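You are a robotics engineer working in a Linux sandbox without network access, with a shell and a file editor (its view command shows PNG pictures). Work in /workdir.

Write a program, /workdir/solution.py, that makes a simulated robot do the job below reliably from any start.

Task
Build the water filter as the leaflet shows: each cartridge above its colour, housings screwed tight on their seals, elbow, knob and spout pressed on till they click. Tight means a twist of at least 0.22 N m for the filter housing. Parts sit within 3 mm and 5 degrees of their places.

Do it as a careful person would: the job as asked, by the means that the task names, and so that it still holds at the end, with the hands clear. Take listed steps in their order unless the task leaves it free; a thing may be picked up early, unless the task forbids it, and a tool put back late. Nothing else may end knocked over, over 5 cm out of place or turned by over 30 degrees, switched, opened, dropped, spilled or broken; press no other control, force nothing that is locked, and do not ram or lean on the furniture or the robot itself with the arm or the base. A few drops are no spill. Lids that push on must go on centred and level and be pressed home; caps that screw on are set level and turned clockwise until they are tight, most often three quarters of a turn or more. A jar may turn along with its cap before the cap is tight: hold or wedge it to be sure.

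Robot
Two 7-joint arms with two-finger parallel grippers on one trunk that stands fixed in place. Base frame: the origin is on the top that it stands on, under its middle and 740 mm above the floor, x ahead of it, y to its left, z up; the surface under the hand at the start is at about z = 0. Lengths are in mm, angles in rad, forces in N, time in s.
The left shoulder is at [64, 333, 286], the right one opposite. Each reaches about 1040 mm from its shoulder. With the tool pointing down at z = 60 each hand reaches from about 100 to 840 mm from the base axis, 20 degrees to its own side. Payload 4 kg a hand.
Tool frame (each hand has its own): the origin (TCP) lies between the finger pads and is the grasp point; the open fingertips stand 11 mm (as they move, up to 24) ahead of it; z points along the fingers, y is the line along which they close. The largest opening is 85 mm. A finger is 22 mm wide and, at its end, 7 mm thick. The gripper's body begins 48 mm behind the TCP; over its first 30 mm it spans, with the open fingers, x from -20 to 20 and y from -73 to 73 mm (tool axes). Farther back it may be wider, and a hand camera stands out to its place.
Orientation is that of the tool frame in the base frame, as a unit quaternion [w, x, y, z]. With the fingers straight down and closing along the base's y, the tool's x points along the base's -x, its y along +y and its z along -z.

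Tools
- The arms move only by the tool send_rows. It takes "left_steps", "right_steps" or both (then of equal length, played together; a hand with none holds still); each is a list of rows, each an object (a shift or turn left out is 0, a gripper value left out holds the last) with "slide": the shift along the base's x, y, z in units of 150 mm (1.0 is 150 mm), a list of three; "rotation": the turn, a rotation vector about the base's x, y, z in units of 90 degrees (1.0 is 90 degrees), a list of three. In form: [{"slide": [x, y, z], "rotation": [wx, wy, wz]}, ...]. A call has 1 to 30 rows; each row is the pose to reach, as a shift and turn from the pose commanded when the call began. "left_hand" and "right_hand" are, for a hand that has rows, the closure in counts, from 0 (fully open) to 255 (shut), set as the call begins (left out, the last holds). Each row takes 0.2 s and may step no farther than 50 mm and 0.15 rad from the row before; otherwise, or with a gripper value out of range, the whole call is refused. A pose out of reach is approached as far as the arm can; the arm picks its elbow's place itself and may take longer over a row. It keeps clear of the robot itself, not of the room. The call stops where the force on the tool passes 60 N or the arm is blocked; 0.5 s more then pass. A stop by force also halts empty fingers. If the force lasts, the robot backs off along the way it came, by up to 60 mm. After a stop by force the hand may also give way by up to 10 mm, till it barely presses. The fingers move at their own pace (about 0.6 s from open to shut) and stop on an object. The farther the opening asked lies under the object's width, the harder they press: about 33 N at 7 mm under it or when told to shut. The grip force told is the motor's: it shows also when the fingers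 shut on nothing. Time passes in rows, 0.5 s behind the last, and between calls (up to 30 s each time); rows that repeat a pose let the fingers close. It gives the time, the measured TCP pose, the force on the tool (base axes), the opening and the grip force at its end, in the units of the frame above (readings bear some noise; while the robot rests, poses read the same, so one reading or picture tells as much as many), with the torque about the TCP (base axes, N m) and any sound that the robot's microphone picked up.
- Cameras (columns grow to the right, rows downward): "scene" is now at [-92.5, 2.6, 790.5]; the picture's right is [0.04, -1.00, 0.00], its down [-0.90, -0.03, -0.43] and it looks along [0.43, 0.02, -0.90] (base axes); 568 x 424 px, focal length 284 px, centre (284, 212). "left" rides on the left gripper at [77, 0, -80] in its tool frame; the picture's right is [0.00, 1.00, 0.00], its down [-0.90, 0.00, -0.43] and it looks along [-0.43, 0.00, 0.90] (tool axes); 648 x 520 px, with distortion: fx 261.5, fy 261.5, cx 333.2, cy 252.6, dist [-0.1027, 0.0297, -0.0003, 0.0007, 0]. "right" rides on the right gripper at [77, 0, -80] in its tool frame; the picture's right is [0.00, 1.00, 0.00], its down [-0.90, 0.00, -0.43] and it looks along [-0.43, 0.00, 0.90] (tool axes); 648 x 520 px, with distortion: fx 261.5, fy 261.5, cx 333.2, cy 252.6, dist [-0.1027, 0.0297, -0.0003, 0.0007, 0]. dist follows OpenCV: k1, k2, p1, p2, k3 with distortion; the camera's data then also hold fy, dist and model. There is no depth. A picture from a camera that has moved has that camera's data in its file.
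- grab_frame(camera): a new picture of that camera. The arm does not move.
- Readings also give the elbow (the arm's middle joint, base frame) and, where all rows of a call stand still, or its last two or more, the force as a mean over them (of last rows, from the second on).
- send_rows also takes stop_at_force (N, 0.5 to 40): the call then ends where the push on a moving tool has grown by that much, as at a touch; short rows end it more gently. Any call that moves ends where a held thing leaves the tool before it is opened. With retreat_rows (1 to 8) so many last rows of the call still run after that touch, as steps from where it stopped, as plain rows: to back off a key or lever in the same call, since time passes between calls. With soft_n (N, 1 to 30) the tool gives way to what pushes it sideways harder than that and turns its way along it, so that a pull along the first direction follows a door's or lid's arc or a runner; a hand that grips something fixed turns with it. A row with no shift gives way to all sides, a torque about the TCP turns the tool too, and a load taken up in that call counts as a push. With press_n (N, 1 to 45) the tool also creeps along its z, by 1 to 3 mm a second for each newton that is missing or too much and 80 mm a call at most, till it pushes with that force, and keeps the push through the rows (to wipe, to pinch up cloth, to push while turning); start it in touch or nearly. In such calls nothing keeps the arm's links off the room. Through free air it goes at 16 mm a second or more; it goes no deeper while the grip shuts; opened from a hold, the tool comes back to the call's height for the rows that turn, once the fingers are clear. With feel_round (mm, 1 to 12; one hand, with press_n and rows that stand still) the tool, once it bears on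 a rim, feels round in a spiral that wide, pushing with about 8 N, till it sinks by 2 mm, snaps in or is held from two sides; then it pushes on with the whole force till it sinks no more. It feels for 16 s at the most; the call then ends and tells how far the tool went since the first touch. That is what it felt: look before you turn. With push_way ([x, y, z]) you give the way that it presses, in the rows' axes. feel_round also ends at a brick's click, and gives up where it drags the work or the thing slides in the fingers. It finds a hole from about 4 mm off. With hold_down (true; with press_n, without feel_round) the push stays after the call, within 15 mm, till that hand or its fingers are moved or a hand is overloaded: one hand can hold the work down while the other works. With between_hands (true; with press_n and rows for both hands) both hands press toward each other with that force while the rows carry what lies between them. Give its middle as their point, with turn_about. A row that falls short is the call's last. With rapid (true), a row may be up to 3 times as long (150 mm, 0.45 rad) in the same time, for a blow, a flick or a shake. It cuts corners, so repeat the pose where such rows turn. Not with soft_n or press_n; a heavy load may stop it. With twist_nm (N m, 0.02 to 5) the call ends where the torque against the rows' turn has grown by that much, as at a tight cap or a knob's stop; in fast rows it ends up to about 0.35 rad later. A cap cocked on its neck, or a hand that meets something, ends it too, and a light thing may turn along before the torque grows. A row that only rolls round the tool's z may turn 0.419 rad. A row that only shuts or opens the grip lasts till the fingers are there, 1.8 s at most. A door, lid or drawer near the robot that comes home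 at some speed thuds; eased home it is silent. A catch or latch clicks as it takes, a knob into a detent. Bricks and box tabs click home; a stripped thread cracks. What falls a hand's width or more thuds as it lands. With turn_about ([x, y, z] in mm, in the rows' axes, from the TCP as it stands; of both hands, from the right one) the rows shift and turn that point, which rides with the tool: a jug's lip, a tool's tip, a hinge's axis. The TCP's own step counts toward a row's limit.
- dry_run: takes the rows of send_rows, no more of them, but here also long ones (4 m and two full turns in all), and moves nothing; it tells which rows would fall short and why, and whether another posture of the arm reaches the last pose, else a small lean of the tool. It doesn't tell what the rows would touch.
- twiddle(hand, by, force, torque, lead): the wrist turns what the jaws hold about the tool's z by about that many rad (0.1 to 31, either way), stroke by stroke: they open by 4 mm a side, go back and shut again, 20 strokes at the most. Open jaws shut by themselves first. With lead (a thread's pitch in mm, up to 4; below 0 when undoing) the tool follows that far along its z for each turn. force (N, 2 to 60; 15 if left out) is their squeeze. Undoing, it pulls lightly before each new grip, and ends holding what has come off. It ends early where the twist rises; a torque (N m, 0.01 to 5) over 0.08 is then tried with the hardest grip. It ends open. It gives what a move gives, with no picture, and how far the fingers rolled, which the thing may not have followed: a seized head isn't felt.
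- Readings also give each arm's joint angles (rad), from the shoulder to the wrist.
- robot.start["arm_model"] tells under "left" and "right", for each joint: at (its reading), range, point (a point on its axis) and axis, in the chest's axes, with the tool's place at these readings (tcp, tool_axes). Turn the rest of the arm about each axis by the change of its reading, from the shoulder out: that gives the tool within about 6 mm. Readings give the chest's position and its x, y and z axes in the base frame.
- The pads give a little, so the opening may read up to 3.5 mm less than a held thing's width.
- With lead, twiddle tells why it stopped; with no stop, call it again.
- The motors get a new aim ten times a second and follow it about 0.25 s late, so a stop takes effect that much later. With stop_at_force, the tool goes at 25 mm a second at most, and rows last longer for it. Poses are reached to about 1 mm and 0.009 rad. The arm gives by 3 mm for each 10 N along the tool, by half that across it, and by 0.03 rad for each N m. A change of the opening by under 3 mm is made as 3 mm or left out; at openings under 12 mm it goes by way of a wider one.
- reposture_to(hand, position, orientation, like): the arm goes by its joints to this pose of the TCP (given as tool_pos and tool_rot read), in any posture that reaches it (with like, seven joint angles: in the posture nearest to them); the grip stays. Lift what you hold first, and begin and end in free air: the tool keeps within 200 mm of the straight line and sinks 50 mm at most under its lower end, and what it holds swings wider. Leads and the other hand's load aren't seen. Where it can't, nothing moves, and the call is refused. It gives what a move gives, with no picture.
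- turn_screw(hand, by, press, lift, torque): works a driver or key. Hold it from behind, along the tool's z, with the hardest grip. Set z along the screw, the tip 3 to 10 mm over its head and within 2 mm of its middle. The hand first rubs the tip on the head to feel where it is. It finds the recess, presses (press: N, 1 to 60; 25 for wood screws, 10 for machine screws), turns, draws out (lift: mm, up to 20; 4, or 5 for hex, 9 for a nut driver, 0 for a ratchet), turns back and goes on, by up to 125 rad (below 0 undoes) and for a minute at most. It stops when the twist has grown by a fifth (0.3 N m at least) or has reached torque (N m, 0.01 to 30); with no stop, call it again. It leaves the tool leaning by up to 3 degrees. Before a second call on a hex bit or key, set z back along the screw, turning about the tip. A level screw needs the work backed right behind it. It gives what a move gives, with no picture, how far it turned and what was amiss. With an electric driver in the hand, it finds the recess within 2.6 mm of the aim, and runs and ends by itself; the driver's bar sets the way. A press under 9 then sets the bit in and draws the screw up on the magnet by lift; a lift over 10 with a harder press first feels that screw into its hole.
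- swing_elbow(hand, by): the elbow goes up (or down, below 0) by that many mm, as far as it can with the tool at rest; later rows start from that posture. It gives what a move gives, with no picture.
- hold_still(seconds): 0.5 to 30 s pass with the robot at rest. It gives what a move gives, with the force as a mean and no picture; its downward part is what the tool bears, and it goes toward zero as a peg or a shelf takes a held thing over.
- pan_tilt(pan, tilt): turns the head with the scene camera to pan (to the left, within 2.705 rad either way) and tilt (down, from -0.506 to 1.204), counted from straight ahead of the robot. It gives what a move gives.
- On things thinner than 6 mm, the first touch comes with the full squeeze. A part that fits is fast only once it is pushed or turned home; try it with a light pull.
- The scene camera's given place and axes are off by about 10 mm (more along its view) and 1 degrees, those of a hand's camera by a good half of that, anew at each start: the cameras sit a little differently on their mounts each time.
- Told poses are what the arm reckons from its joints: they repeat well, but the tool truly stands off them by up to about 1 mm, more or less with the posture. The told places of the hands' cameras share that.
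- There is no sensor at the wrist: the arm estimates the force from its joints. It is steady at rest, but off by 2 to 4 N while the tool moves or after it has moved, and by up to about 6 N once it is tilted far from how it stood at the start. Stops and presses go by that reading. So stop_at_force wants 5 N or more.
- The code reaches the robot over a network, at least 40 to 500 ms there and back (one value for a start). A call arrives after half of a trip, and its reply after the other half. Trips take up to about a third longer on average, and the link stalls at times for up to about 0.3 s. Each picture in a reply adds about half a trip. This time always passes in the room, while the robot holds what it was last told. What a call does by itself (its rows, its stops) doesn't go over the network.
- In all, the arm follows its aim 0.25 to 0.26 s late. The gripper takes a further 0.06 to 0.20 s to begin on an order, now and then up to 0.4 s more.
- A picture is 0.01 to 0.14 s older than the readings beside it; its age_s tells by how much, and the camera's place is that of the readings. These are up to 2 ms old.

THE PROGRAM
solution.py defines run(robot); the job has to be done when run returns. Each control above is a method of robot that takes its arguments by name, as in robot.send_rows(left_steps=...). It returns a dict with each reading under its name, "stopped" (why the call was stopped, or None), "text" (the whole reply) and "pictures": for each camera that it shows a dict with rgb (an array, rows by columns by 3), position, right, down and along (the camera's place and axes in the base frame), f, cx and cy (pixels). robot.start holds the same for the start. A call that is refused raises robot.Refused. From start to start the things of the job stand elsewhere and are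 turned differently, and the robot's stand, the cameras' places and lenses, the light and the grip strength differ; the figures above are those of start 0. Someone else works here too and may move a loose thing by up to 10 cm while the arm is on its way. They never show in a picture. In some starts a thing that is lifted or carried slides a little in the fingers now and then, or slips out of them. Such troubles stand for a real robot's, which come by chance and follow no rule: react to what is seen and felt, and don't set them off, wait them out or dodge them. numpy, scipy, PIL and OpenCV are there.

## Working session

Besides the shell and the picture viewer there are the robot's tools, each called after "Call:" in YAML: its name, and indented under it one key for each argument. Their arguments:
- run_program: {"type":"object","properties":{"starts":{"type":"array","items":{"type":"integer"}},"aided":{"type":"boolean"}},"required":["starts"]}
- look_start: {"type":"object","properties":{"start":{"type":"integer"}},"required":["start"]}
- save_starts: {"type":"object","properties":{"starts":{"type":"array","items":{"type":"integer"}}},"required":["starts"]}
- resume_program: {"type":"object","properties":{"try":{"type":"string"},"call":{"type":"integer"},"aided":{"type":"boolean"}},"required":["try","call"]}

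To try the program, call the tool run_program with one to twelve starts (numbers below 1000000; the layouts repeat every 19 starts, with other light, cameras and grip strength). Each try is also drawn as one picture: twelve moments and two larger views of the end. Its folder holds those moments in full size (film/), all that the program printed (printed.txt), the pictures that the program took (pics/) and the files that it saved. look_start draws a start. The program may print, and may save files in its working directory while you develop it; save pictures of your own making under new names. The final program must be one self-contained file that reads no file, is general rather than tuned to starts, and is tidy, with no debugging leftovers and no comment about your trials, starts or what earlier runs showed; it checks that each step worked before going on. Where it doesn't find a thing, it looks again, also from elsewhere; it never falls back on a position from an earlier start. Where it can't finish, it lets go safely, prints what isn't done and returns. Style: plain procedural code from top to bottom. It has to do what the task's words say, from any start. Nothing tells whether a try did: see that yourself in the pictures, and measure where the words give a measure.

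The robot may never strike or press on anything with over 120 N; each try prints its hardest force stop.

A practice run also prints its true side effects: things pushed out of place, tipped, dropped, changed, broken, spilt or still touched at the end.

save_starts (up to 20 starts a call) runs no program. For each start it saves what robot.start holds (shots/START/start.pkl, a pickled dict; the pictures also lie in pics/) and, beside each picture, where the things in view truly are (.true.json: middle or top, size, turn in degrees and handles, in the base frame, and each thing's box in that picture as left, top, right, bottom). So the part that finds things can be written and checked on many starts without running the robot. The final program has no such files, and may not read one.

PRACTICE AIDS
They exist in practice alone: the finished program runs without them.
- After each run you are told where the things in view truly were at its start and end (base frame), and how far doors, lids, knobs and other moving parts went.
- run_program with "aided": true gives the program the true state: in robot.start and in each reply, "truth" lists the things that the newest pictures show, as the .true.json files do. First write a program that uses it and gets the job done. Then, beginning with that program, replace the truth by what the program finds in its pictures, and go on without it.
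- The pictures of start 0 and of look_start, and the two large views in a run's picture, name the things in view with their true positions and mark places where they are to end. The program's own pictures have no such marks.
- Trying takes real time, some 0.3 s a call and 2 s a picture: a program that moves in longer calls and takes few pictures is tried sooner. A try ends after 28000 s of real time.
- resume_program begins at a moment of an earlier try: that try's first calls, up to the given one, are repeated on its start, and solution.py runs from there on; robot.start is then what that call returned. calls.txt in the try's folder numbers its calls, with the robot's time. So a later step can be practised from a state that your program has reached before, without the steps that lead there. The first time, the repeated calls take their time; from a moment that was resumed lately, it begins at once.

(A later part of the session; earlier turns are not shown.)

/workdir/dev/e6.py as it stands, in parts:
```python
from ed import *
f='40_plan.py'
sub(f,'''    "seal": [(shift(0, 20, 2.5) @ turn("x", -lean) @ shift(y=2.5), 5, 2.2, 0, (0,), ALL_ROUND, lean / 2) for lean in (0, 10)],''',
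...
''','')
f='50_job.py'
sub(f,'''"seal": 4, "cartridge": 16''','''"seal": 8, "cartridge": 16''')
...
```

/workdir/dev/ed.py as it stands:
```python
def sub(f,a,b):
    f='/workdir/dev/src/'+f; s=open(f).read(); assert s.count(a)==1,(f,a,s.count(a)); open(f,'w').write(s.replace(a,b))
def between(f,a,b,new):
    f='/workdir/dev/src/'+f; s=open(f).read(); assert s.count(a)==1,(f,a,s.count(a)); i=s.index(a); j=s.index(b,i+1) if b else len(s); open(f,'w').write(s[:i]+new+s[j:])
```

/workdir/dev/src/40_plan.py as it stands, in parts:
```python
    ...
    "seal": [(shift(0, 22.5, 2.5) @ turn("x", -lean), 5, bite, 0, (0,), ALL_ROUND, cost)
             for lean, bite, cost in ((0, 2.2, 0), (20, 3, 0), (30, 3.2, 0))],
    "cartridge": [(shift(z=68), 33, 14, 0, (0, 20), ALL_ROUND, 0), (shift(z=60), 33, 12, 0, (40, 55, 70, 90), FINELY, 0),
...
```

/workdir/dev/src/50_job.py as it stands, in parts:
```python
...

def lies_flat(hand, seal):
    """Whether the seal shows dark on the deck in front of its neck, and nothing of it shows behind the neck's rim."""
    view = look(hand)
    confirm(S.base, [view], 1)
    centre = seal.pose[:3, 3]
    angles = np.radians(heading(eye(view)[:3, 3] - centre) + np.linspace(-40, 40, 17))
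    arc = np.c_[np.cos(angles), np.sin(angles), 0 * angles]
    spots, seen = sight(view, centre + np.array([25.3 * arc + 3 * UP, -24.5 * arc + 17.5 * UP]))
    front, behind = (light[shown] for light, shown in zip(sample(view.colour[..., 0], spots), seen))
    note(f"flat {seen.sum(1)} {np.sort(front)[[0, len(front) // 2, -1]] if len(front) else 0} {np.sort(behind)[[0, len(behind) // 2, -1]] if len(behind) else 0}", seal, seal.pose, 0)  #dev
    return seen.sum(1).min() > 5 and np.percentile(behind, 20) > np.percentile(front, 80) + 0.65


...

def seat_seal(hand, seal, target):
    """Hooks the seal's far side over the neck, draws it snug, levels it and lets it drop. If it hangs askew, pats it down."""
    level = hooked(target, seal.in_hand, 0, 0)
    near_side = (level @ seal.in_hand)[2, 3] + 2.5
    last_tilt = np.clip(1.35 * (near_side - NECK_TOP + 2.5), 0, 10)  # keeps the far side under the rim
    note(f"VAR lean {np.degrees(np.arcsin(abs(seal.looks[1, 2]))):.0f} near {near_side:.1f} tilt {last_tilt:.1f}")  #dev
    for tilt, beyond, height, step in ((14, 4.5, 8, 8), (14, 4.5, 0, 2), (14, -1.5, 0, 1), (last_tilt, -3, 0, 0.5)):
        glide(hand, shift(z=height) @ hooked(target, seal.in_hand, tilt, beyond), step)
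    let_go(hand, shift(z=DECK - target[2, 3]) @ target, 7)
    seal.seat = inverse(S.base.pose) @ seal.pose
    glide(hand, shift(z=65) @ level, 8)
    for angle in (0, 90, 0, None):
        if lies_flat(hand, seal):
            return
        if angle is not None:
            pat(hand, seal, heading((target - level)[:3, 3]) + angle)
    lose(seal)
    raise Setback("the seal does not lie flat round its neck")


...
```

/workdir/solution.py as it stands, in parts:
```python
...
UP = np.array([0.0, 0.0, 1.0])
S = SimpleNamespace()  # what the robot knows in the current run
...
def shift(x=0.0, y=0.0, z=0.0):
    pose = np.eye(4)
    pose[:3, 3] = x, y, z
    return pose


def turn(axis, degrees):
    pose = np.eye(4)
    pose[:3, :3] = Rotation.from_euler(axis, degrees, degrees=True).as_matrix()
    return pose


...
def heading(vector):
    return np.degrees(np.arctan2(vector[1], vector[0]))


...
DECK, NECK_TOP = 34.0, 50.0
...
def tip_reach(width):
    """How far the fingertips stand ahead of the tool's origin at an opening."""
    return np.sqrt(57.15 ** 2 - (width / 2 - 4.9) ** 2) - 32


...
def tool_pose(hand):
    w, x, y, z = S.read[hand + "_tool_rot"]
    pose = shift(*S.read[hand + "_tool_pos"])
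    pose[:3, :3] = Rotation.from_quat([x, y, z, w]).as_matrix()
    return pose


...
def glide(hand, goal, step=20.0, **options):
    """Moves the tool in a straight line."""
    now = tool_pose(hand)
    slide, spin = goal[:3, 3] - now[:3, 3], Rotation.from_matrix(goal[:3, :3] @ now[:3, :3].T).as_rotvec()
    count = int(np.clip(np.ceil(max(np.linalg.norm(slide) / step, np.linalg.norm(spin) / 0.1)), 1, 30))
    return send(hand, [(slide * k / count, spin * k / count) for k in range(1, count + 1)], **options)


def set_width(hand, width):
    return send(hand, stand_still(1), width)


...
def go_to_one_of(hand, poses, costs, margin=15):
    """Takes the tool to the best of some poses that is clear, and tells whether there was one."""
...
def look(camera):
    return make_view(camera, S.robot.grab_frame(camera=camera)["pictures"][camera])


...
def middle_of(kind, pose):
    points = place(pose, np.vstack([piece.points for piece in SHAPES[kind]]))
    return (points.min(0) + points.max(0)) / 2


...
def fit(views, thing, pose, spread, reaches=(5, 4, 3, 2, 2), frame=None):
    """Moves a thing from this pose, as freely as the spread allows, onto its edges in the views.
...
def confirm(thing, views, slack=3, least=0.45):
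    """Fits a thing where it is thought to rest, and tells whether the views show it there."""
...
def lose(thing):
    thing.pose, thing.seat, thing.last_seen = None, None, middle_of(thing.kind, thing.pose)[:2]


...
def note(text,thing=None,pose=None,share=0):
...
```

```bash
cd /workdir/dev; cp -r src src_047; cat > /tmp/e.py <<'E'
from ed import *
between('50_job.py','def lies_flat(','def seat_seal(','''def seal_as_it_lies(hand, seal):
    """How a seal is seen round its neck, flat on the deck or hung askew on the rim, and the share of its outline that fits."""
    view = look(hand)
    confirm(S.base, [view], 1)
    fits = [fit([view], seal, seal.pose, [0.7, 0.7, 0.3, 0.3, 0.3, 0.1], (4, 3, 2, 2))]
    for angle, (out, up, tilt) in product(range(0, 360, 45), ((0, 10, 14), (-3, 13.5, 24))):
        hung = seal.pose @ turn("z", angle) @ shift(out, 0, up) @ turn("y", -tilt) @ shift(z=-2.7)
        fits.append(fit([view], seal, hung, [1, 1, 2, 6, 6, 0.1], (4, 3, 2, 2)))
    note(f"flat {fits[0][1]:.2f}", seal, *max(fits, key=lambda pair: pair[1]))  #dev
    return max(fits, key=lambda pair: pair[1])


def pat(hand, seal, angle):
    """Presses a seal's high side, which lies in that direction, down to the rim, then outward and on down the neck."""
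    ways = list(product((0, 180), (0, -15, 15)))
    tools = [shift(*seal.pose[:3, 3] + 45 * UP) @ turn("z", angle + 90 + flip) @ turn("y", 180 - tilt) @ shift(z=-tip_reach(38))
             for flip, tilt in ways]
    set_width(hand, 38)
    if go_to_one_of(hand, tools, [abs(tilt) / 3 for _, tilt in ways], 5):
        above = tool_pose(hand)
        glide(hand, shift(z=-28) @ above, 2.5, stop_at_force=10)
        set_width(hand, 46)
        glide(hand, shift(z=-39) @ above, 2, stop_at_force=10)
        glide(hand, shift(z=25) @ above, 10)


''')
between('50_job.py','    for angle in (0, 90, 0, None):','    lose(seal)','''    for pats_left in range(4, -1, -1):
        pose, share = seal_as_it_lies(hand, seal)
        if share > 0.6 and middle_of("seal", pose)[2] < DECK + 7:
            return
        if share < 0.4 or not pats_left:
            break
        pat(hand, seal, heading(-pose[:3, 2]))
''')
sub('40_plan.py','((0, 2.2, 0), (20, 3, 0), (30, 3.2, 0))','((0, 2.2, 0), (20, 3, 0), (30, 3.2, 1.5))')
E
python /tmp/e.py 2>&1 || PYTHONPATH=. python /tmp/e.py; ./mk.sh; grep -c . ../solution.py
```

```text
Traceback (most recent call last):
  File "/tmp/e.py", line 1, in <module>
    from ed import *
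ModuleNotFoundError: No module named 'ed'
1684
```

Call:
run_program:
  starts: [0,1,2,3,10,11,12,13,15,16,9,14]
  aided: true

```text
start 0: the program ran to its end; ended at 1778 s after 897 calls; force stops 0; side effects: none; picture: runs/048_start0/film.png
truly, at the start (base frame, mm): housing seal middle [253.0, 78.0, 19.0], turned -89.0 degrees; sediment cartridge middle [411.0, -310.0, 40.0], turned 155.0 degrees; housing seal middle [254.0, -7.0, 19.0], turned -89.0 degrees; carbon cartridge middle [97.0, 16.0, 40.0], turned 74.0 degrees; housing seal middle [255.0, -92.0, 19.0], turned -89.0 degrees; mineral cartridge middle [263.0, -244.0, 40.0], turned -15.0 degrees; filter housing middle [437.0, 371.0, 26.0], turned -2.0 degrees; filter housing middle [345.0, 261.0, 26.0], turned 100.0 degrees; filter housing middle [239.0, 303.0, 26.0], turned 94.0 degrees; inlet elbow middle [169.0, -48.0, 8.0], turned 158.0 degrees; valve knob middle [473.0, -189.0, 12.0], turned 31.0 degrees; swivel spout middle [452.0, -253.0, 9.0], turned -77.0 degrees; filter base middle [365.0, 10.0, 25.0], turned -90.0 degrees; seal board middle [254.0, -7.0, 12.0], turned -89.0 degrees; filter leaflet middle [610.0, 123.0, 133.0], turned -87.0 degrees; tap cover middle [400.0, -385.0, 19.0], turned -90.0 degrees
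truly, at the end (base frame, mm): sediment cartridge middle [365.0, 95.0, 74.0], turned -152.0 degrees; carbon cartridge middle [364.0, 11.0, 74.0], turned 146.0 degrees; housing seal middle [364.0, -75.0, 36.0], turned -62.0 degrees; mineral cartridge middle [365.0, -74.0, 74.0], turned 17.0 degrees; filter housing middle [365.0, -75.0, 85.0], turned 135.0 degrees; filter housing middle [364.0, 95.0, 85.0], turned 170.0 degrees; filter housing middle [365.0, 10.0, 85.0], turned 169.0 degrees; inlet elbow middle [356.0, 153.0, 57.0], turned -89.0 degrees; valve knob middle [341.0, -133.0, 50.0], turned -177.0 degrees; swivel spout middle [366.0, -136.0, 101.0], turned -88.0 degrees
real 1365 cpu 163

start 1: the program ran to its end; ended at 3714 s after 2212 calls; force stops 0; side effects: none; picture: runs/048_start1/film.png
truly, at the start (base frame, mm): housing seal middle [163.0, 5.0, 19.0], turned -94.0 degrees; sediment cartridge middle [-17.0, -194.0, 40.0], turned -36.0 degrees; housing seal middle [158.0, -80.0, 19.0], turned -94.0 degrees; carbon cartridge middle [337.0, -266.0, 40.0], turned -51.0 degrees; housing seal middle [152.0, -165.0, 19.0], turned -94.0 degrees; mineral cartridge middle [353.0, -57.0, 40.0], turned -163.0 degrees; filter housing middle [306.0, 250.0, 26.0], turned -47.0 degrees; filter housing middle [292.0, 362.0, 26.0], turned -154.0 degrees; filter housing middle [76.0, 223.0, 26.0], turned -172.0 degrees; inlet elbow middle [214.0, 365.0, 8.0], turned 141.0 degrees; valve knob middle [51.0, -238.0, 12.0], turned -154.0 degrees; swivel spout middle [353.0, 50.0, 9.0], turned -89.0 degrees; filter leaflet middle [511.0, 29.0, 133.0], turned -90.0 degrees; filter base middle [265.0, 10.0, 25.0], turned -90.0 degrees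; seal board middle [158.0, -80.0, 12.0], turned -94.0 degrees; tap cover middle [300.0, -385.0, 19.0], turned -90.0 degrees
truly, at the end (base frame, mm): sediment cartridge middle [262.0, 97.0, 74.0], turned 18.0 degrees; carbon cartridge middle [262.0, 12.0, 74.0], turned -17.0 degrees; mineral cartridge middle [263.0, -73.0, 74.0], turned -158.0 degrees; filter housing middle [263.0, 97.0, 85.0], turned 132.0 degrees; filter housing middle [263.0, 12.0, 85.0], turned 146.0 degrees; filter housing middle [263.0, -73.0, 85.0], turned -121.0 degrees; inlet elbow middle [254.0, 155.0, 57.0], turned -92.0 degrees; valve knob middle [239.0, -131.0, 50.0], turned -62.0 degrees; swivel spout middle [264.0, -133.0, 101.0], turned -91.0 degrees
housing: the right arm does not take the posture asked
housing: the housing is not where it was
housing: the housing was not found
housing: the housing was not found
housing: the housing was not found
Could not get a view: the right arm does not take the posture asked
housing: the housing was not found
housing: no clear way for the left arm
elbow: no grip found for the elbow
elbow: no grip found for the elbow
real 2354 cpu 454

start 2: the program ran to its end; ended at 1781 s after 891 calls; force stops 0; side effects: none; picture: runs/048_start2/film.png
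truly, at the start (base frame, mm): housing seal middle [243.0, 120.0, 19.0], turned -95.0 degrees; sediment cartridge middle [182.0, -260.0, 40.0], turned 120.0 degrees; housing seal middle [236.0, 36.0, 19.0], turned -95.0 degrees; carbon cartridge middle [411.0, -179.0, 40.0], turned -152.0 degrees; housing seal middle [228.0, -49.0, 19.0], turned -95.0 degrees; mineral cartridge middle [144.0, -105.0, 40.0], turned 95.0 degrees; filter housing middle [449.0, 365.0, 26.0], turned -116.0 degrees; filter housing middle [165.0, 424.0, 26.0], turned 143.0 degrees; filter housing middle [351.0, 315.0, 26.0], turned 87.0 degrees; inlet elbow middle [136.0, 153.0, 8.0], turned 165.0 degrees; valve knob middle [150.0, -191.0, 12.0], turned 132.0 degrees; swivel spout middle [138.0, -25.0, 9.0], turned 48.0 degrees; filter base middle [365.0, 60.0, 25.0], turned -90.0 degrees; filter leaflet middle [564.0, 55.0, 133.0], turned -92.0 degrees; seal board middle [236.0, 36.0, 12.0], turned -95.0 degrees; tap cover middle [400.0, -335.0, 19.0], turned -90.0 degrees
truly, at the end (base frame, mm): housing seal middle [366.0, 60.0, 36.0], turned -93.0 degrees; sediment cartridge middle [365.0, 145.0, 74.0], turned 152.0 degrees; carbon cartridge middle [365.0, 60.0, 74.0], turned -117.0 degrees; mineral cartridge middle [365.0, -24.0, 74.0], turned 122.0 degrees; filter housing middle [365.0, 145.0, 85.0], turned 122.0 degrees; filter housing middle [365.0, -25.0, 85.0], turned 175.0 degrees; filter housing middle [365.0, 60.0, 85.0], turned 121.0 degrees; inlet elbow middle [357.0, 204.0, 57.0], turned -92.0 degrees; valve knob middle [341.0, -83.0, 50.0], turned -178.0 degrees; swivel spout middle [366.0, -85.0, 101.0], turned -90.0 degrees
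real 1359 cpu 163

start 3: the program ran to its end; ended at 1575 s after 866 calls; force stops 0; side effects: none; picture: runs/048_start3/film.png
truly, at the start (base frame, mm): housing seal middle [263.0, 391.0, 19.0], turned -90.0 degrees; sediment cartridge middle [451.0, 277.0, 40.0], turned -165.0 degrees; housing seal middle [264.0, 306.0, 19.0], turned -90.0 degrees; carbon cartridge middle [180.0, 290.0, 40.0], turned 166.0 degrees; housing seal middle [264.0, 221.0, 19.0], turned -90.0 degrees; mineral cartridge middle [405.0, 102.0, 40.0], turned -176.0 degrees; filter housing middle [69.0, 552.0, 26.0], turned -115.0 degrees; filter housing middle [237.0, 627.0, 26.0], turned 101.0 degrees; filter housing middle [446.0, 635.0, 26.0], turned -72.0 degrees; inlet elbow middle [448.0, 347.0, 8.0], turned 104.0 degrees; swivel spout middle [224.0, 79.0, 9.0], turned 47.0 degrees; tap cover middle [400.0, -35.0, 19.0], turned -90.0 degrees; knurled clamp ring middle [320.0, -40.0, 12.0], turned -90.0 degrees; new tap cartridge middle [243.0, -45.0, 37.0], turned -90.0 degrees; tap handle middle [450.0, -145.0, 13.0], turned -90.0 degrees; slip washer middle [240.0, -110.0, 3.0], turned -90.0 degrees
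truly, at the end (base frame, mm): sediment cartridge middle [365.0, 445.0, 74.0], turned -127.0 degrees; carbon cartridge middle [364.0, 360.0, 74.0], turned 128.0 degrees; housing seal middle [365.0, 274.0, 36.0], turned -94.0 degrees; mineral cartridge middle [365.0, 275.0, 74.0], turned -150.0 degrees; filter housing middle [365.0, 275.0, 85.0], turned 102.0 degrees; filter housing middle [364.0, 360.0, 85.0], turned -89.0 degrees; filter housing middle [364.0, 445.0, 85.0], turned 122.0 degrees; inlet elbow middle [355.0, 503.0, 57.0], turned -88.0 degrees; valve knob middle [341.0, 217.0, 50.0], turned -165.0 degrees; swivel spout middle [366.0, 216.0, 101.0], turned -92.0 degrees
real 1318 cpu 176

start 10: the program ran to its end; ended at 1718 s after 893 calls; force stops 0; side effects: none; picture: runs/048_start10/film.png
truly, at the start (base frame, mm): housing seal middle [195.0, 295.0, 19.0], turned -90.0 degrees; sediment cartridge middle [113.0, -3.0, 40.0], turned -119.0 degrees; housing seal middle [195.0, 210.0, 19.0], turned -90.0 degrees; carbon cartridge middle [72.0, -132.0, 40.0], turned -10.0 degrees; housing seal middle [195.0, 125.0, 19.0], turned -90.0 degrees; mineral cartridge middle [252.0, 11.0, 40.0], turned -89.0 degrees; filter housing middle [262.0, 431.0, 26.0], turned -93.0 degrees; filter housing middle [405.0, 548.0, 26.0], turned -110.0 degrees; filter housing middle [119.0, 465.0, 26.0], turned 51.0 degrees; inlet elbow middle [217.0, 592.0, 8.0], turned 94.0 degrees; valve knob middle [75.0, 198.0, 12.0], turned -154.0 degrees; swivel spout middle [306.0, -25.0, 9.0], turned -142.0 degrees; filter leaflet middle [496.0, 166.0, 133.0], turned -91.0 degrees; tap cover middle [350.0, -185.0, 19.0], turned -90.0 degrees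; filter base middle [315.0, 210.0, 25.0], turned -90.0 degrees; knurled clamp ring middle [270.0, -190.0, 12.0], turned -90.0 degrees
truly, at the end (base frame, mm): housing seal middle [315.0, 125.0, 36.0], turned -125.0 degrees; sediment cartridge middle [315.0, 295.0, 74.0], turned -90.0 degrees; carbon cartridge middle [315.0, 210.0, 74.0], turned 58.0 degrees; mineral cartridge middle [315.0, 125.0, 74.0], turned -79.0 degrees; filter housing middle [315.0, 210.0, 85.0], turned 138.0 degrees; filter housing middle [315.0, 295.0, 85.0], turned 177.0 degrees; filter housing middle [315.0, 125.0, 85.0], turned -19.0 degrees; inlet elbow middle [306.0, 353.0, 57.0], turned -91.0 degrees; valve knob middle [291.0, 67.0, 50.0], turned 142.0 degrees; swivel spout middle [317.0, 67.0, 101.0], turned -94.0 degrees
real 1357 cpu 165

start 11: the program ran to its end; ended at 1595 s after 884 calls; force stops 0; side effects: none; picture: runs/048_start11/film.png
truly, at the start (base frame, mm): housing seal middle [249.0, 166.0, 19.0], turned -93.0 degrees; sediment cartridge middle [447.0, -5.0, 40.0], turned -99.0 degrees; housing seal middle [245.0, 81.0, 19.0], turned -93.0 degrees; carbon cartridge middle [475.0, 163.0, 40.0], turned 100.0 degrees; housing seal middle [241.0, -4.0, 19.0], turned -93.0 degrees; mineral cartridge middle [332.0, -108.0, 40.0], turned 110.0 degrees; filter housing middle [238.0, 408.0, 26.0], turned 103.0 degrees; filter housing middle [444.0, 356.0, 26.0], turned -93.0 degrees; filter housing middle [413.0, 468.0, 26.0], turned -15.0 degrees; inlet elbow middle [144.0, 17.0, 8.0], turned 135.0 degrees; valve knob middle [194.0, -148.0, 12.0], turned -132.0 degrees; swivel spout middle [299.0, -188.0, 9.0], turned 98.0 degrees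; filter base middle [365.0, 110.0, 25.0], turned -90.0 degrees; filter leaflet middle [621.0, 121.0, 133.0], turned -90.0 degrees; seal board middle [245.0, 81.0, 12.0], turned -93.0 degrees
truly, at the end (base frame, mm): housing seal middle [365.0, 110.0, 36.0], turned -73.0 degrees; sediment cartridge middle [364.0, 196.0, 74.0], turned -71.0 degrees; carbon cartridge middle [365.0, 111.0, 74.0], turned 108.0 degrees; mineral cartridge middle [364.0, 25.0, 74.0], turned 125.0 degrees; filter housing middle [365.0, 25.0, 85.0], turned -87.0 degrees; filter housing middle [365.0, 195.0, 85.0], turned -41.0 degrees; filter housing middle [365.0, 110.0, 85.0], turned 99.0 degrees; inlet elbow middle [356.0, 253.0, 57.0], turned -89.0 degrees; valve knob middle [340.0, -33.0, 50.0], turned -127.0 degrees; swivel spout middle [366.0, -34.0, 101.0], turned -92.0 degrees
white cartridge: the white cartridge slipped out of the fingers
housing: the housing is not where it was
real 1339 cpu 182

start 12: the program ran to its end; ended at 1539 s after 856 calls; force stops 0; side effects: none; picture: runs/048_start12/film.png
truly, at the start (base frame, mm): housing seal middle [259.0, 341.0, 19.0], turned -97.0 degrees; sediment cartridge middle [231.0, -17.0, 40.0], turned -178.0 degrees; housing seal middle [249.0, 257.0, 19.0], turned -97.0 degrees; carbon cartridge middle [58.0, 140.0, 40.0], turned 47.0 degrees; housing seal middle [238.0, 172.0, 19.0], turned -97.0 degrees; mineral cartridge middle [468.0, 354.0, 40.0], turned -8.0 degrees; filter housing middle [337.0, 494.0, 26.0], turned 5.0 degrees; filter housing middle [140.0, 494.0, 26.0], turned 20.0 degrees; filter housing middle [459.0, 435.0, 26.0], turned -23.0 degrees; inlet elbow middle [473.0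, 514.0, 8.0], turned 41.0 degrees; valve knob middle [146.0, 278.0, 12.0], turned -62.0 degrees; swivel spout middle [448.0, 43.0, 9.0], turned 21.0 degrees; tap cover middle [400.0, -135.0, 19.0], turned -90.0 degrees; knurled clamp ring middle [320.0, -140.0, 12.0], turned -90.0 degrees; new tap cartridge middle [243.0, -145.0, 37.0], turned -90.0 degrees; filter base middle [365.0, 260.0, 25.0], turned -90.0 degrees
truly, at the end (base frame, mm): housing seal middle [365.0, 260.0, 36.0], turned -103.0 degrees; sediment cartridge middle [365.0, 345.0, 74.0], turned -91.0 degrees; housing seal middle [365.0, 346.0, 36.0], turned -62.0 degrees; carbon cartridge middle [365.0, 261.0, 74.0], turned 41.0 degrees; housing seal middle [365.0, 176.0, 36.0], turned -70.0 degrees; mineral cartridge middle [365.0, 176.0, 74.0], turned -33.0 degrees; filter housing middle [365.0, 261.0, 85.0], turned 81.0 degrees; filter housing middle [365.0, 346.0, 85.0], turned 117.0 degrees; filter housing middle [365.0, 176.0, 85.0], turned 164.0 degrees; inlet elbow middle [187.0, -24.0, 8.0], turned 91.0 degrees; valve knob middle [341.0, 117.0, 50.0], turned -96.0 degrees; swivel spout middle [448.0, 43.0, 9.0], turned 21.0 degrees
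Could not get a view: the left arm does not take the posture asked
Could not get a view: the left arm does not take the posture asked
seal: the seal slipped out of the fingers
seal: the seal slipped out of the fingers
elbow: the elbow does not go down into its place
elbow: the elbow cannot be put down as it is held
elbow: the elbow cannot be put down as it is held
elbow: the elbow cannot be put down as it is held
elbow: the elbow cannot be put down as it is held
elbow: the elbow cannot be put down as it is held
elbow: the elbow cannot be put down as it is held
elbow: the elbow cannot be put down as it is held
elbow: the elbow cannot be put down as it is held
Not done: elbow, spout
real 1299 cpu 186

start 13: the program ran to its end; ended at 1373 s after 839 calls; force stops 0; side effects: none; picture: runs/048_start13/film.png
truly, at the start (base frame, mm): housing seal middle [206.0, 182.0, 19.0], turned -89.0 degrees; sediment cartridge middle [273.0, -163.0, 40.0], turned 15.0 degrees; housing seal middle [208.0, 97.0, 19.0], turned -89.0 degrees; carbon cartridge middle [36.0, -102.0, 40.0], turned 139.0 degrees; housing seal middle [209.0, 12.0, 19.0], turned -89.0 degrees; mineral cartridge middle [98.0, -10.0, 40.0], turned -78.0 degrees; filter housing middle [274.0, 348.0, 26.0], turned -154.0 degrees; filter housing middle [232.0, 451.0, 26.0], turned -19.0 degrees; filter housing middle [512.0, 392.0, 26.0], turned 164.0 degrees; inlet elbow middle [334.0, 494.0, 8.0], turned 110.0 degrees; valve knob middle [132.0, -144.0, 12.0], turned 168.0 degrees; swivel spout middle [383.0, 29.0, 9.0], turned 77.0 degrees; filter leaflet middle [567.0, 96.0, 133.0], turned -87.0 degrees; filter base middle [315.0, 110.0, 25.0], turned -90.0 degrees; seal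 board middle [208.0, 97.0, 12.0], turned -89.0 degrees; tap cover middle [350.0, -285.0, 19.0], turned -90.0 degrees
truly, at the end (base frame, mm): sediment cartridge middle [316.0, 197.0, 74.0], turned 42.0 degrees; carbon cartridge middle [315.0, 112.0, 74.0], turned -161.0 degrees; mineral cartridge middle [314.0, 27.0, 74.0], turned -11.0 degrees; filter housing middle [314.0, 27.0, 85.0], turned -127.0 degrees; filter housing middle [316.0, 197.0, 85.0], turned -161.0 degrees; filter housing middle [315.0, 112.0, 85.0], turned -162.0 degrees; inlet elbow middle [309.0, 255.0, 57.0], turned -93.0 degrees; valve knob middle [289.0, -31.0, 50.0], turned -161.0 degrees; swivel spout middle [314.0, -32.0, 101.0], turned -93.0 degrees
real 1201 cpu 155

start 15: the program ran to its end; ended at 907 s after 550 calls; force stops 0; side effects: none; picture: runs/048_start15/film.png
truly, at the start (base frame, mm): housing seal middle [250.0, 130.0, 19.0], turned -92.0 degrees; sediment cartridge middle [451.0, -48.0, 40.0], turned 28.0 degrees; housing seal middle [247.0, 45.0, 19.0], turned -92.0 degrees; carbon cartridge middle [134.0, 93.0, 40.0], turned -75.0 degrees; housing seal middle [243.0, -40.0, 19.0], turned -92.0 degrees; mineral cartridge middle [134.0, -197.0, 40.0], turned 151.0 degrees; filter housing middle [402.0, 305.0, 26.0], turned -33.0 degrees; filter housing middle [362.0, 454.0, 26.0], turned -29.0 degrees; filter housing middle [313.0, 329.0, 26.0], turned -155.0 degrees; inlet elbow middle [208.0, 370.0, 8.0], turned 78.0 degrees; valve knob middle [401.0, -226.0, 12.0], turned 145.0 degrees; swivel spout middle [173.0, -18.0, 9.0], turned -135.0 degrees; filter base middle [365.0, 60.0, 25.0], turned -90.0 degrees; filter leaflet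 middle [595.0, 68.0, 133.0], turned -91.0 degrees; seal board middle [247.0, 45.0, 12.0], turned -92.0 degrees; tap cover middle [400.0, -335.0, 19.0], turned -90.0 degrees
truly, at the end (base frame, mm): housing seal middle [365.0, 60.0, 37.0], turned -93.0 degrees; sediment cartridge middle [364.0, 145.0, 74.0], turned 57.0 degrees; housing seal middle [365.0, 146.0, 37.0], turned -68.0 degrees; carbon cartridge middle [363.0, 60.0, 74.0], turned -119.0 degrees; housing seal middle [362.0, -25.0, 37.0], turned -60.0 degrees; mineral cartridge middle [363.0, -25.0, 74.0], turned -153.0 degrees; filter housing middle [406.0, 302.0, 27.0], turned -26.0 degrees; filter housing middle [362.0, 454.0, 26.0], turned -29.0 degrees; filter housing middle [309.0, -205.0, 46.0], turned 127.0 degrees; inlet elbow middle [208.0, 370.0, 8.0], turned 78.0 degrees; valve knob middle [401.0, -226.0, 12.0], turned 145.0 degrees; swivel spout middle [173.0, -18.0, 9.0], turned -135.0 degrees
housing: the housing does not go down into its place
housing: the housing does not go down into its place
housing: the housing does not go down into its place
housing: the housing does not go down into its place
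housing: the housing does not go down into its place
housing: the housing does not go down into its place
housing: the housing does not go down into its place
housing: the housing does not go down into its place
housing: the housing does not go down into its place
Not done: housing, housing, housing, knob, elbow, spout
real 841 cpu 101

start 16: the program ran to its end; ended at 1876 s after 1165 calls; force stops 0; side effects: none; picture: runs/048_start16/film.png
truly, at the start (base frame, mm): housing seal middle [251.0, 425.0, 19.0], turned -86.0 degrees; sediment cartridge middle [162.0, 334.0, 40.0], turned -50.0 degrees; housing seal middle [258.0, 340.0, 19.0], turned -86.0 degrees; carbon cartridge middle [301.0, 129.0, 40.0], turned 108.0 degrees; housing seal middle [264.0, 255.0, 19.0], turned -86.0 degrees; mineral cartridge middle [132.0, -38.0, 40.0], turned -131.0 degrees; filter housing middle [305.0, 665.0, 26.0], turned 106.0 degrees; filter housing middle [187.0, 701.0, 26.0], turned 85.0 degrees; inlet elbow middle [461.0, 424.0, 8.0], turned 178.0 degrees; valve knob middle [442.0, 62.0, 12.0], turned -48.0 degrees; swivel spout middle [367.0, 28.0, 9.0], turned -35.0 degrees; tap cover middle [428.0, -46.0, 19.0], turned -89.0 degrees; knurled clamp ring middle [348.0, -53.0, 12.0], turned -89.0 degrees; new tap cartridge middle [243.0, -45.0, 37.0], turned -90.0 degrees; tap handle middle [450.0, -145.0, 13.0], turned -90.0 degrees; slip washer middle [240.0, -110.0, 3.0], turned -90.0 degrees
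truly, at the end (base frame, mm): sediment cartridge middle [364.0, 445.0, 74.0], turned -120.0 degrees; carbon cartridge middle [365.0, 360.0, 74.0], turned 167.0 degrees; housing seal middle [366.0, 274.0, 36.0], turned -88.0 degrees; mineral cartridge middle [366.0, 275.0, 74.0], turned -36.0 degrees; filter housing middle [365.0, 360.0, 85.0], turned -130.0 degrees; filter housing middle [365.0, 275.0, 85.0], turned 71.0 degrees; filter housing middle [364.0, 445.0, 85.0], turned 112.0 degrees; inlet elbow middle [356.0, 503.0, 57.0], turned -90.0 degrees; valve knob middle [341.0, 216.0, 50.0], turned -19.0 degrees; swivel spout middle [367.0, 218.0, 101.0], turned -98.0 degrees
seal: the seal does not lie flat round its neck
white cartridge: the white cartridge is not where it was
white cartridge: the white cartridge is not where it was
housing: the housing slipped out of the fingers
knob: the knob is not where it was
elbow: the elbow slipped out of the fingers
real 1618 cpu 286

start 9: the program ran to its end; ended at 1616 s after 912 calls; force stops 0; side effects: none; picture: runs/048_start9/film.png
truly, at the start (base frame, mm): housing seal middle [256.0, 164.0, 19.0], turned -91.0 degrees; sediment cartridge middle [42.0, -188.0, 40.0], turned 129.0 degrees; housing seal middle [254.0, 79.0, 19.0], turned -91.0 degrees; carbon cartridge middle [146.0, -1.0, 40.0], turned 163.0 degrees; housing seal middle [253.0, -6.0, 19.0], turned -91.0 degrees; mineral cartridge middle [452.0, 205.0, 40.0], turned 147.0 degrees; filter housing middle [348.0, 316.0, 26.0], turned 180.0 degrees; filter housing middle [140.0, 197.0, 26.0], turned 55.0 degrees; filter housing middle [191.0, 365.0, 26.0], turned 33.0 degrees; inlet elbow middle [265.0, 433.0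, 8.0], turned 150.0 degrees; valve knob middle [428.0, -153.0, 12.0], turned 20.0 degrees; swivel spout middle [112.0, -147.0, 9.0], turned 48.0 degrees; filter leaflet middle [605.0, 116.0, 133.0], turned -94.0 degrees; filter base middle [365.0, 60.0, 25.0], turned -90.0 degrees; seal board middle [254.0, 79.0, 12.0], turned -91.0 degrees
truly, at the end (base frame, mm): sediment cartridge middle [365.0, 145.0, 74.0], turned 178.0 degrees; carbon cartridge middle [364.0, 60.0, 74.0], turned -168.0 degrees; mineral cartridge middle [364.0, -25.0, 74.0], turned 119.0 degrees; filter housing middle [364.0, 60.0, 85.0], turned 114.0 degrees; filter housing middle [365.0, -25.0, 85.0], turned 111.0 degrees; filter housing middle [364.0, 145.0, 85.0], turned 128.0 degrees; inlet elbow middle [355.0, 203.0, 57.0], turned -90.0 degrees; valve knob middle [341.0, -83.0, 50.0], turned 27.0 degrees; swivel spout middle [366.0, -83.0, 101.0], turned -94.0 degrees
orange cartridge: the orange cartridge is not where it was
elbow: the elbow is not where it was
real 1329 cpu 183

start 14: the program ran to its end; ended at 1096 s after 639 calls; force stops 0; side effects: none; picture: runs/048_start14/film.png
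truly, at the start (base frame, mm): housing seal middle [247.0, 342.0, 19.0], turned -89.0 degrees; sediment cartridge middle [442.0, 113.0, 40.0], turned 0.0 degrees; housing seal middle [248.0, 257.0, 19.0], turned -89.0 degrees; carbon cartridge middle [341.0, -9.0, 40.0], turned 151.0 degrees; housing seal middle [249.0, 172.0, 19.0], turned -89.0 degrees; mineral cartridge middle [456.0, 42.0, 40.0], turned 47.0 degrees; filter housing middle [324.0, 599.0, 26.0], turned -70.0 degrees; filter housing middle [143.0, 477.0, 26.0], turned -151.0 degrees; filter housing middle [265.0, 490.0, 26.0], turned 171.0 degrees; inlet elbow middle [161.0, 253.0, 8.0], turned 153.0 degrees; valve knob middle [332.0, -82.0, 12.0], turned -156.0 degrees; swivel spout middle [140.0, 98.0, 9.0], turned 75.0 degrees; filter base middle [365.0, 260.0, 25.0], turned -90.0 degrees; filter leaflet middle [583.0, 328.0, 133.0], turned -88.0 degrees; tap cover middle [400.0, -135.0, 19.0], turned -90.0 degrees; knurled clamp ring middle [320.0, -140.0, 12.0], turned -90.0 degrees
truly, at the end (base frame, mm): housing seal middle [363.0, 260.0, 36.0], turned -91.0 degrees; sediment cartridge middle [363.0, 345.0, 74.0], turned 67.0 degrees; housing seal middle [363.0, 345.0, 36.0], turned -59.0 degrees; carbon cartridge middle [361.0, 260.0, 74.0], turned -161.0 degrees; housing seal middle [360.0, 175.0, 36.0], turned -91.0 degrees; mineral cartridge middle [360.0, 175.0, 74.0], turned 62.0 degrees; filter housing middle [363.0, 345.0, 85.0], turned 129.0 degrees; filter housing middle [361.0, 175.0, 85.0], turned -163.0 degrees; filter housing middle [362.0, 260.0, 85.0], turned 104.0 degrees; inlet elbow middle [161.0, 253.0, 8.0], turned 153.0 degrees; valve knob middle [336.0, 117.0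, 50.0], turned 179.0 degrees; swivel spout middle [140.0, 98.0, 9.0], turned 75.0 degrees
knob: the knob is not seen in its place
knob: no grip found for the knob
knob: no grip found for the knob
knob: no grip found for the knob
knob: no grip found for the knob
knob: no grip found for the knob
knob: no grip found for the knob
knob: no grip found for the knob
knob: no grip found for the knob
Not done: knob, elbow, spout
real 1209 cpu 247
```

```bash
cd /workdir/runs; awk '/move housing/{f=1} f' 048_start15/dbg.txt | head -60 | cut -c1-230
```

```text
 356 p356  607.9 move housing right (1, 45, 180, 0) open 73.0 last False cost 9.9
 371 p371  638.1 confirm housing 0.84 at 312.4,327.8,26.3 tilt 91.7 yaw -64.3 | err -0.6,-1.2,0.3 true tilt 92 yaw -155.0
 373 p373  640.6 confirm housing 0.66 at 311.8,327.4,26.3 tilt 91.7 yaw -64.4 | err -1.2,-1.6,0.3 true tilt 92 yaw -155.0
 375 p373  644.9   send_rows right {'right_hand': 255} p [291.3, 316.0, 32.5] F [1.3, 1.4, 1.4] w 50.9   
 376 p376  644.9 confirm housing 0.47 at 309.2,325.8,27.2 tilt 91.6 yaw -65.9 | err -3.8,-3.2,1.2 true tilt 92 yaw -155.0
 376 p376  644.9 looks housing 0.00 at 310.1,326.6,25.6 tilt 90.5 yaw -65.5 | err -2.9,-2.4,-0.4 true tilt 92 yaw -155.0
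 378 p378  647.7 held 0 prior housing 0.91 at 310.2,325.7,77.0 tilt 91.6 yaw -66.0 | err -2.8,-2.3,1.0 true tilt 92 yaw -155.0
 398 p398  677.3 held 0 prior housing 0.89 at 430.4,-160.1,150.5 tilt 0.1 yaw -179.8 | err -1.6,-2.1,3.5 true tilt 2 yaw -90.0
 401 p401  682.1 held 0 prior housing 0.90 at 429.7,-159.5,53.9 tilt 0.1 yaw -179.9 | err -2.3,-1.5,3.9 true tilt 2 yaw -90.0
 404 p401  686.0   send_rows right {'stop_at_force': 8} p [428.8, -166.3, 70.7] F [1.1, 3.2, 0.4] w 50.9  stopped in row 3 (right hand): the force on the tool changed by as much as was asked; the commanded pose now l 
 405 p401  688.3   send_rows right {'press_n': 6} p [428.7, -166.4, 70.7] F [1.0, 2.5, 5.4] w 50.9   
 406 p406  688.3 held 0 prior housing 0.91 at 430.3,-160.6,50.4 tilt 0.2 yaw 179.8 | err -1.7,-1.6,3.4 true tilt 1 yaw -90.0
 406 p406  688.3 SETBACK the housing does not go down into its place
 408 p408  692.4 held 0 prior housing 0.91 at 430.1,-160.2,153.5 tilt 0.4 yaw 179.8 | err -1.9,-1.2,3.5 true tilt 2 yaw -90.0
 410 p410  694.4 held 0 prior housing 0.93 at 430.6,-160.2,150.9 tilt 0.2 yaw 179.8 | err -1.4,-1.2,3.9 true tilt 2 yaw -90.0
 413 p413  699.3 held 0 prior housing 0.91 at 429.8,-159.6,53.1 tilt 0.3 yaw 179.9 | err -2.2,-1.6,3.1 true tilt 1 yaw -90.0
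 416 p413  703.2   send_rows right {'stop_at_force': 8} p [429.0, -166.0, 70.8] F [0.9, 3.0, 1.4] w 50.9  stopped in row 4 (right hand): the force on the tool changed by as much as was asked; the commanded pose now l 
 417 p413  705.5   send_rows right {'press_n': 6} p [429.1, -165.6, 70.8] F [0.5, 1.7, 5.5] w 50.9   
 418 p418  705.5 held 0 prior housing 0.91 at 430.8,-159.7,50.6 tilt 0.1 yaw 179.9 | err -2.2,-1.7,3.6 true tilt 1 yaw -90.0
 418 p418  705.5 SETBACK the housing does not go down into its place
 420 p420  709.6 held 0 prior housing 0.91 at 430.4,-159.0,154.0 tilt 0.1 yaw 179.8 | err -1.6,-2.0,4.0 true tilt 2 yaw -90.0
 427 p427  720.1 held 1 prior housing 0.39 at 129.9,140.3,150.7 tilt 0.1 yaw -90.2 | err 0.9,-1.7,4.7 true tilt 4 yaw 6.0
 427 p427  720.1 SLID housing 0.98 at 130.4,140.2,148.8 tilt 3.4 yaw -90.1 | err 1.4,-1.8,2.8 true tilt 4 yaw 6.0
 430 p430  724.9 held 0 prior housing 0.95 at 130.0,140.4,54.3 tilt 0.3 yaw -89.9 | err 1.0,-1.6,4.3 true tilt 1 yaw 6.0
 433 p430  728.9   send_rows right {'stop_at_force': 8} p [134.0, 139.0, 72.5] F [-2.1, 2.6, -0.9] w 50.2  stopped in row 4 (right hand): the force on the tool changed by as much as was asked; the commanded pose now l 
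 434 p430  731.3   send_rows right {'press_n': 6} p [134.0, 139.5, 72.4] F [-1.8, 1.8, 5.5] w 50.2   
 435 p435  731.3 held 0 prior housing 0.95 at 129.7,140.7,50.0 tilt 0.5 yaw -89.9 | err 0.7,-1.3,3.0 true tilt 1 yaw 6.0
 435 p435  731.3 SETBACK the housing does not go down into its place
 437 p437  735.3 held 0 prior housing 0.98 at 130.1,140.2,152.3 tilt 0.3 yaw -89.9 | err 1.1,-1.8,3.3 true tilt 1 yaw 6.0
 439 p439  736.9 held 0 prior housing 0.97 at 130.2,140.3,151.0 tilt 0.3 yaw -90.0 | err 1.2,-1.7,4.0 true tilt 1 yaw 6.0
 442 p442  741.7 held 0 prior housing 0.94 at 130.0,139.6,53.8 tilt 0.3 yaw -89.9 | err 1.0,-1.4,3.8 true tilt 1 yaw 6.0
 445 p442  745.8   send_rows right {'stop_at_force': 8} p [133.8, 138.8, 72.7] F [-0.4, 2.5, -0.1] w 50.2  stopped in row 4 (right hand): the force on the tool changed by as much as was asked; the commanded pose now l 
 446 p442  748.1   send_rows right {'press_n': 6} p [133.9, 139.1, 72.6] F [-0.2, 1.9, 6.1] w 50.2   
 447 p447  748.1 held 0 prior housing 0.94 at 129.7,140.2,50.2 tilt 0.6 yaw -89.9 | err 1.7,-1.8,4.2 true tilt 1 yaw 6.0
 447 p447  748.1 SETBACK the housing does not go down into its place
 449 p449  752.2 held 0 prior housing 0.98 at 129.8,140.0,152.4 tilt 0.3 yaw -90.0 | err 0.8,-2.0,3.4 true tilt 1 yaw 6.0
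 455 p455  761.1 held 0 prior housing 0.89 at 309.3,-205.2,151.0 tilt 0.2 yaw -149.8 | err -1.7,-1.2,4.0 true tilt 1 yaw -54.0
 458 p458  765.9 held 0 prior housing 0.92 at 309.9,-205.3,54.6 tilt 0.4 yaw -150.2 | err -0.1,-2.3,4.6 true tilt 2 yaw -54.0
 461 p458  769.8   send_rows right {'stop_at_force': 8} p [310.8, -209.2, 73.1] F [0.6, 2.6, 0.4] w 50.2  stopped in row 3 (right hand): the force on the tool changed by as much as was asked; the commanded pose now l 
 462 p458  772.2   send_rows right {'press_n': 6} p [311.0, -209.2, 73.0] F [1.0, 2.6, 5.8] w 50.2   
 463 p463  772.2 held 0 prior housing 0.85 at 310.0,-205.0,50.6 tilt 0.3 yaw -150.2 | err -1.0,-2.0,4.6 true tilt 1 yaw -54.0
 463 p463  772.2 SETBACK the housing does not go down into its place
 465 p465  776.2 held 0 prior housing 0.91 at 309.9,-205.0,153.5 tilt 0.2 yaw -149.9 | err -1.1,-2.0,3.5 true tilt 2 yaw -54.0
 469 p469  781.4 held 0 prior housing 0.93 at 310.5,-204.3,151.1 tilt 0.1 yaw -119.9 | err 0.5,-1.3,4.1 true tilt 1 yaw -24.0
 472 p472  786.2 held 0 prior housing 0.91 at 309.7,-204.2,53.2 tilt 0.1 yaw -119.9 | err -0.3,-1.2,3.2 true tilt 1 yaw -24.0
 475 p472  790.4   send_rows right {'stop_at_force': 8} p [313.7, -208.1, 72.9] F [-0.3, 3.4, -0.6] w 50.2  stopped in row 4 (right hand): the force on the tool changed by as much as was asked; the commanded pose now l 
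 476 p472  792.8   send_rows right {'press_n': 6} p [313.4, -207.9, 72.9] F [-0.2, 3.2, 4.6] w 50.2   
 477 p477  792.8 held 0 prior housing 0.91 at 310.5,-204.8,50.5 tilt 0.2 yaw -119.7 | err 0.5,-1.8,3.5 true tilt 1 yaw -24.0
 477 p477  792.8 SETBACK the housing does not go down into its place
 479 p479  796.8 held 0 prior housing 0.93 at 310.4,-205.2,152.6 tilt 0.3 yaw -119.8 | err 0.4,-2.2,3.6 true tilt 1 yaw -24.0
 484 p484  803.5 held 0 prior housing 0.98 at 130.4,140.3,150.8 tilt 0.1 yaw -120.1 | err 0.4,-1.7,3.8 true tilt 1 yaw -24.0
 487 p487  808.4 held 0 prior housing 0.84 at 129.5,140.2,54.2 tilt 0.1 yaw -119.7 | err 0.5,-1.8,3.2 true tilt 1 yaw -23.0
 490 p487  812.6   send_rows right {'stop_at_force': 8} p [133.5, 137.0, 72.6] F [-1.4, 3.2, 1.8] w 50.2  stopped in row 5 (right hand): the force on the tool changed by as much as was asked; the commanded pose now l 
 491 p487  815.0   send_rows right {'press_n': 6} p [133.6, 137.2, 72.5] F [-1.4, 3.0, 6.3] w 50.2   
 492 p492  815.0 held 0 prior housing 0.90 at 130.6,140.3,50.1 tilt 0.3 yaw -120.1 | err 0.6,-2.7,3.1 true tilt 1 yaw -24.0
 492 p492  815.0 SETBACK the housing does not go down into its place
 494 p494  819.0 held 0 prior housing 0.98 at 129.9,140.5,153.6 tilt 0.0 yaw -120.0 | err -0.1,-2.5,3.6 true tilt 1 yaw -24.0
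 509 p509  846.6 held 1 prior housing 0.21 at 309.9,-204.8,151.2 tilt 0.2 yaw 59.8 | err -0.1,0.2,6.2 true tilt 1 yaw 157.0
 509 p509  846.6 SLID housing 0.97 at 309.3,-204.2,148.9 tilt 2.9 yaw 59.9 | err -0.7,0.8,3.9 true tilt 1 yaw 157.0
 512 p512  851.3 held 0 prior housing 0.95 at 309.4,-204.1,54.0 tilt 0.3 yaw 60.3 | err -0.6,0.9,4.0 true tilt 2 yaw 157.0
```

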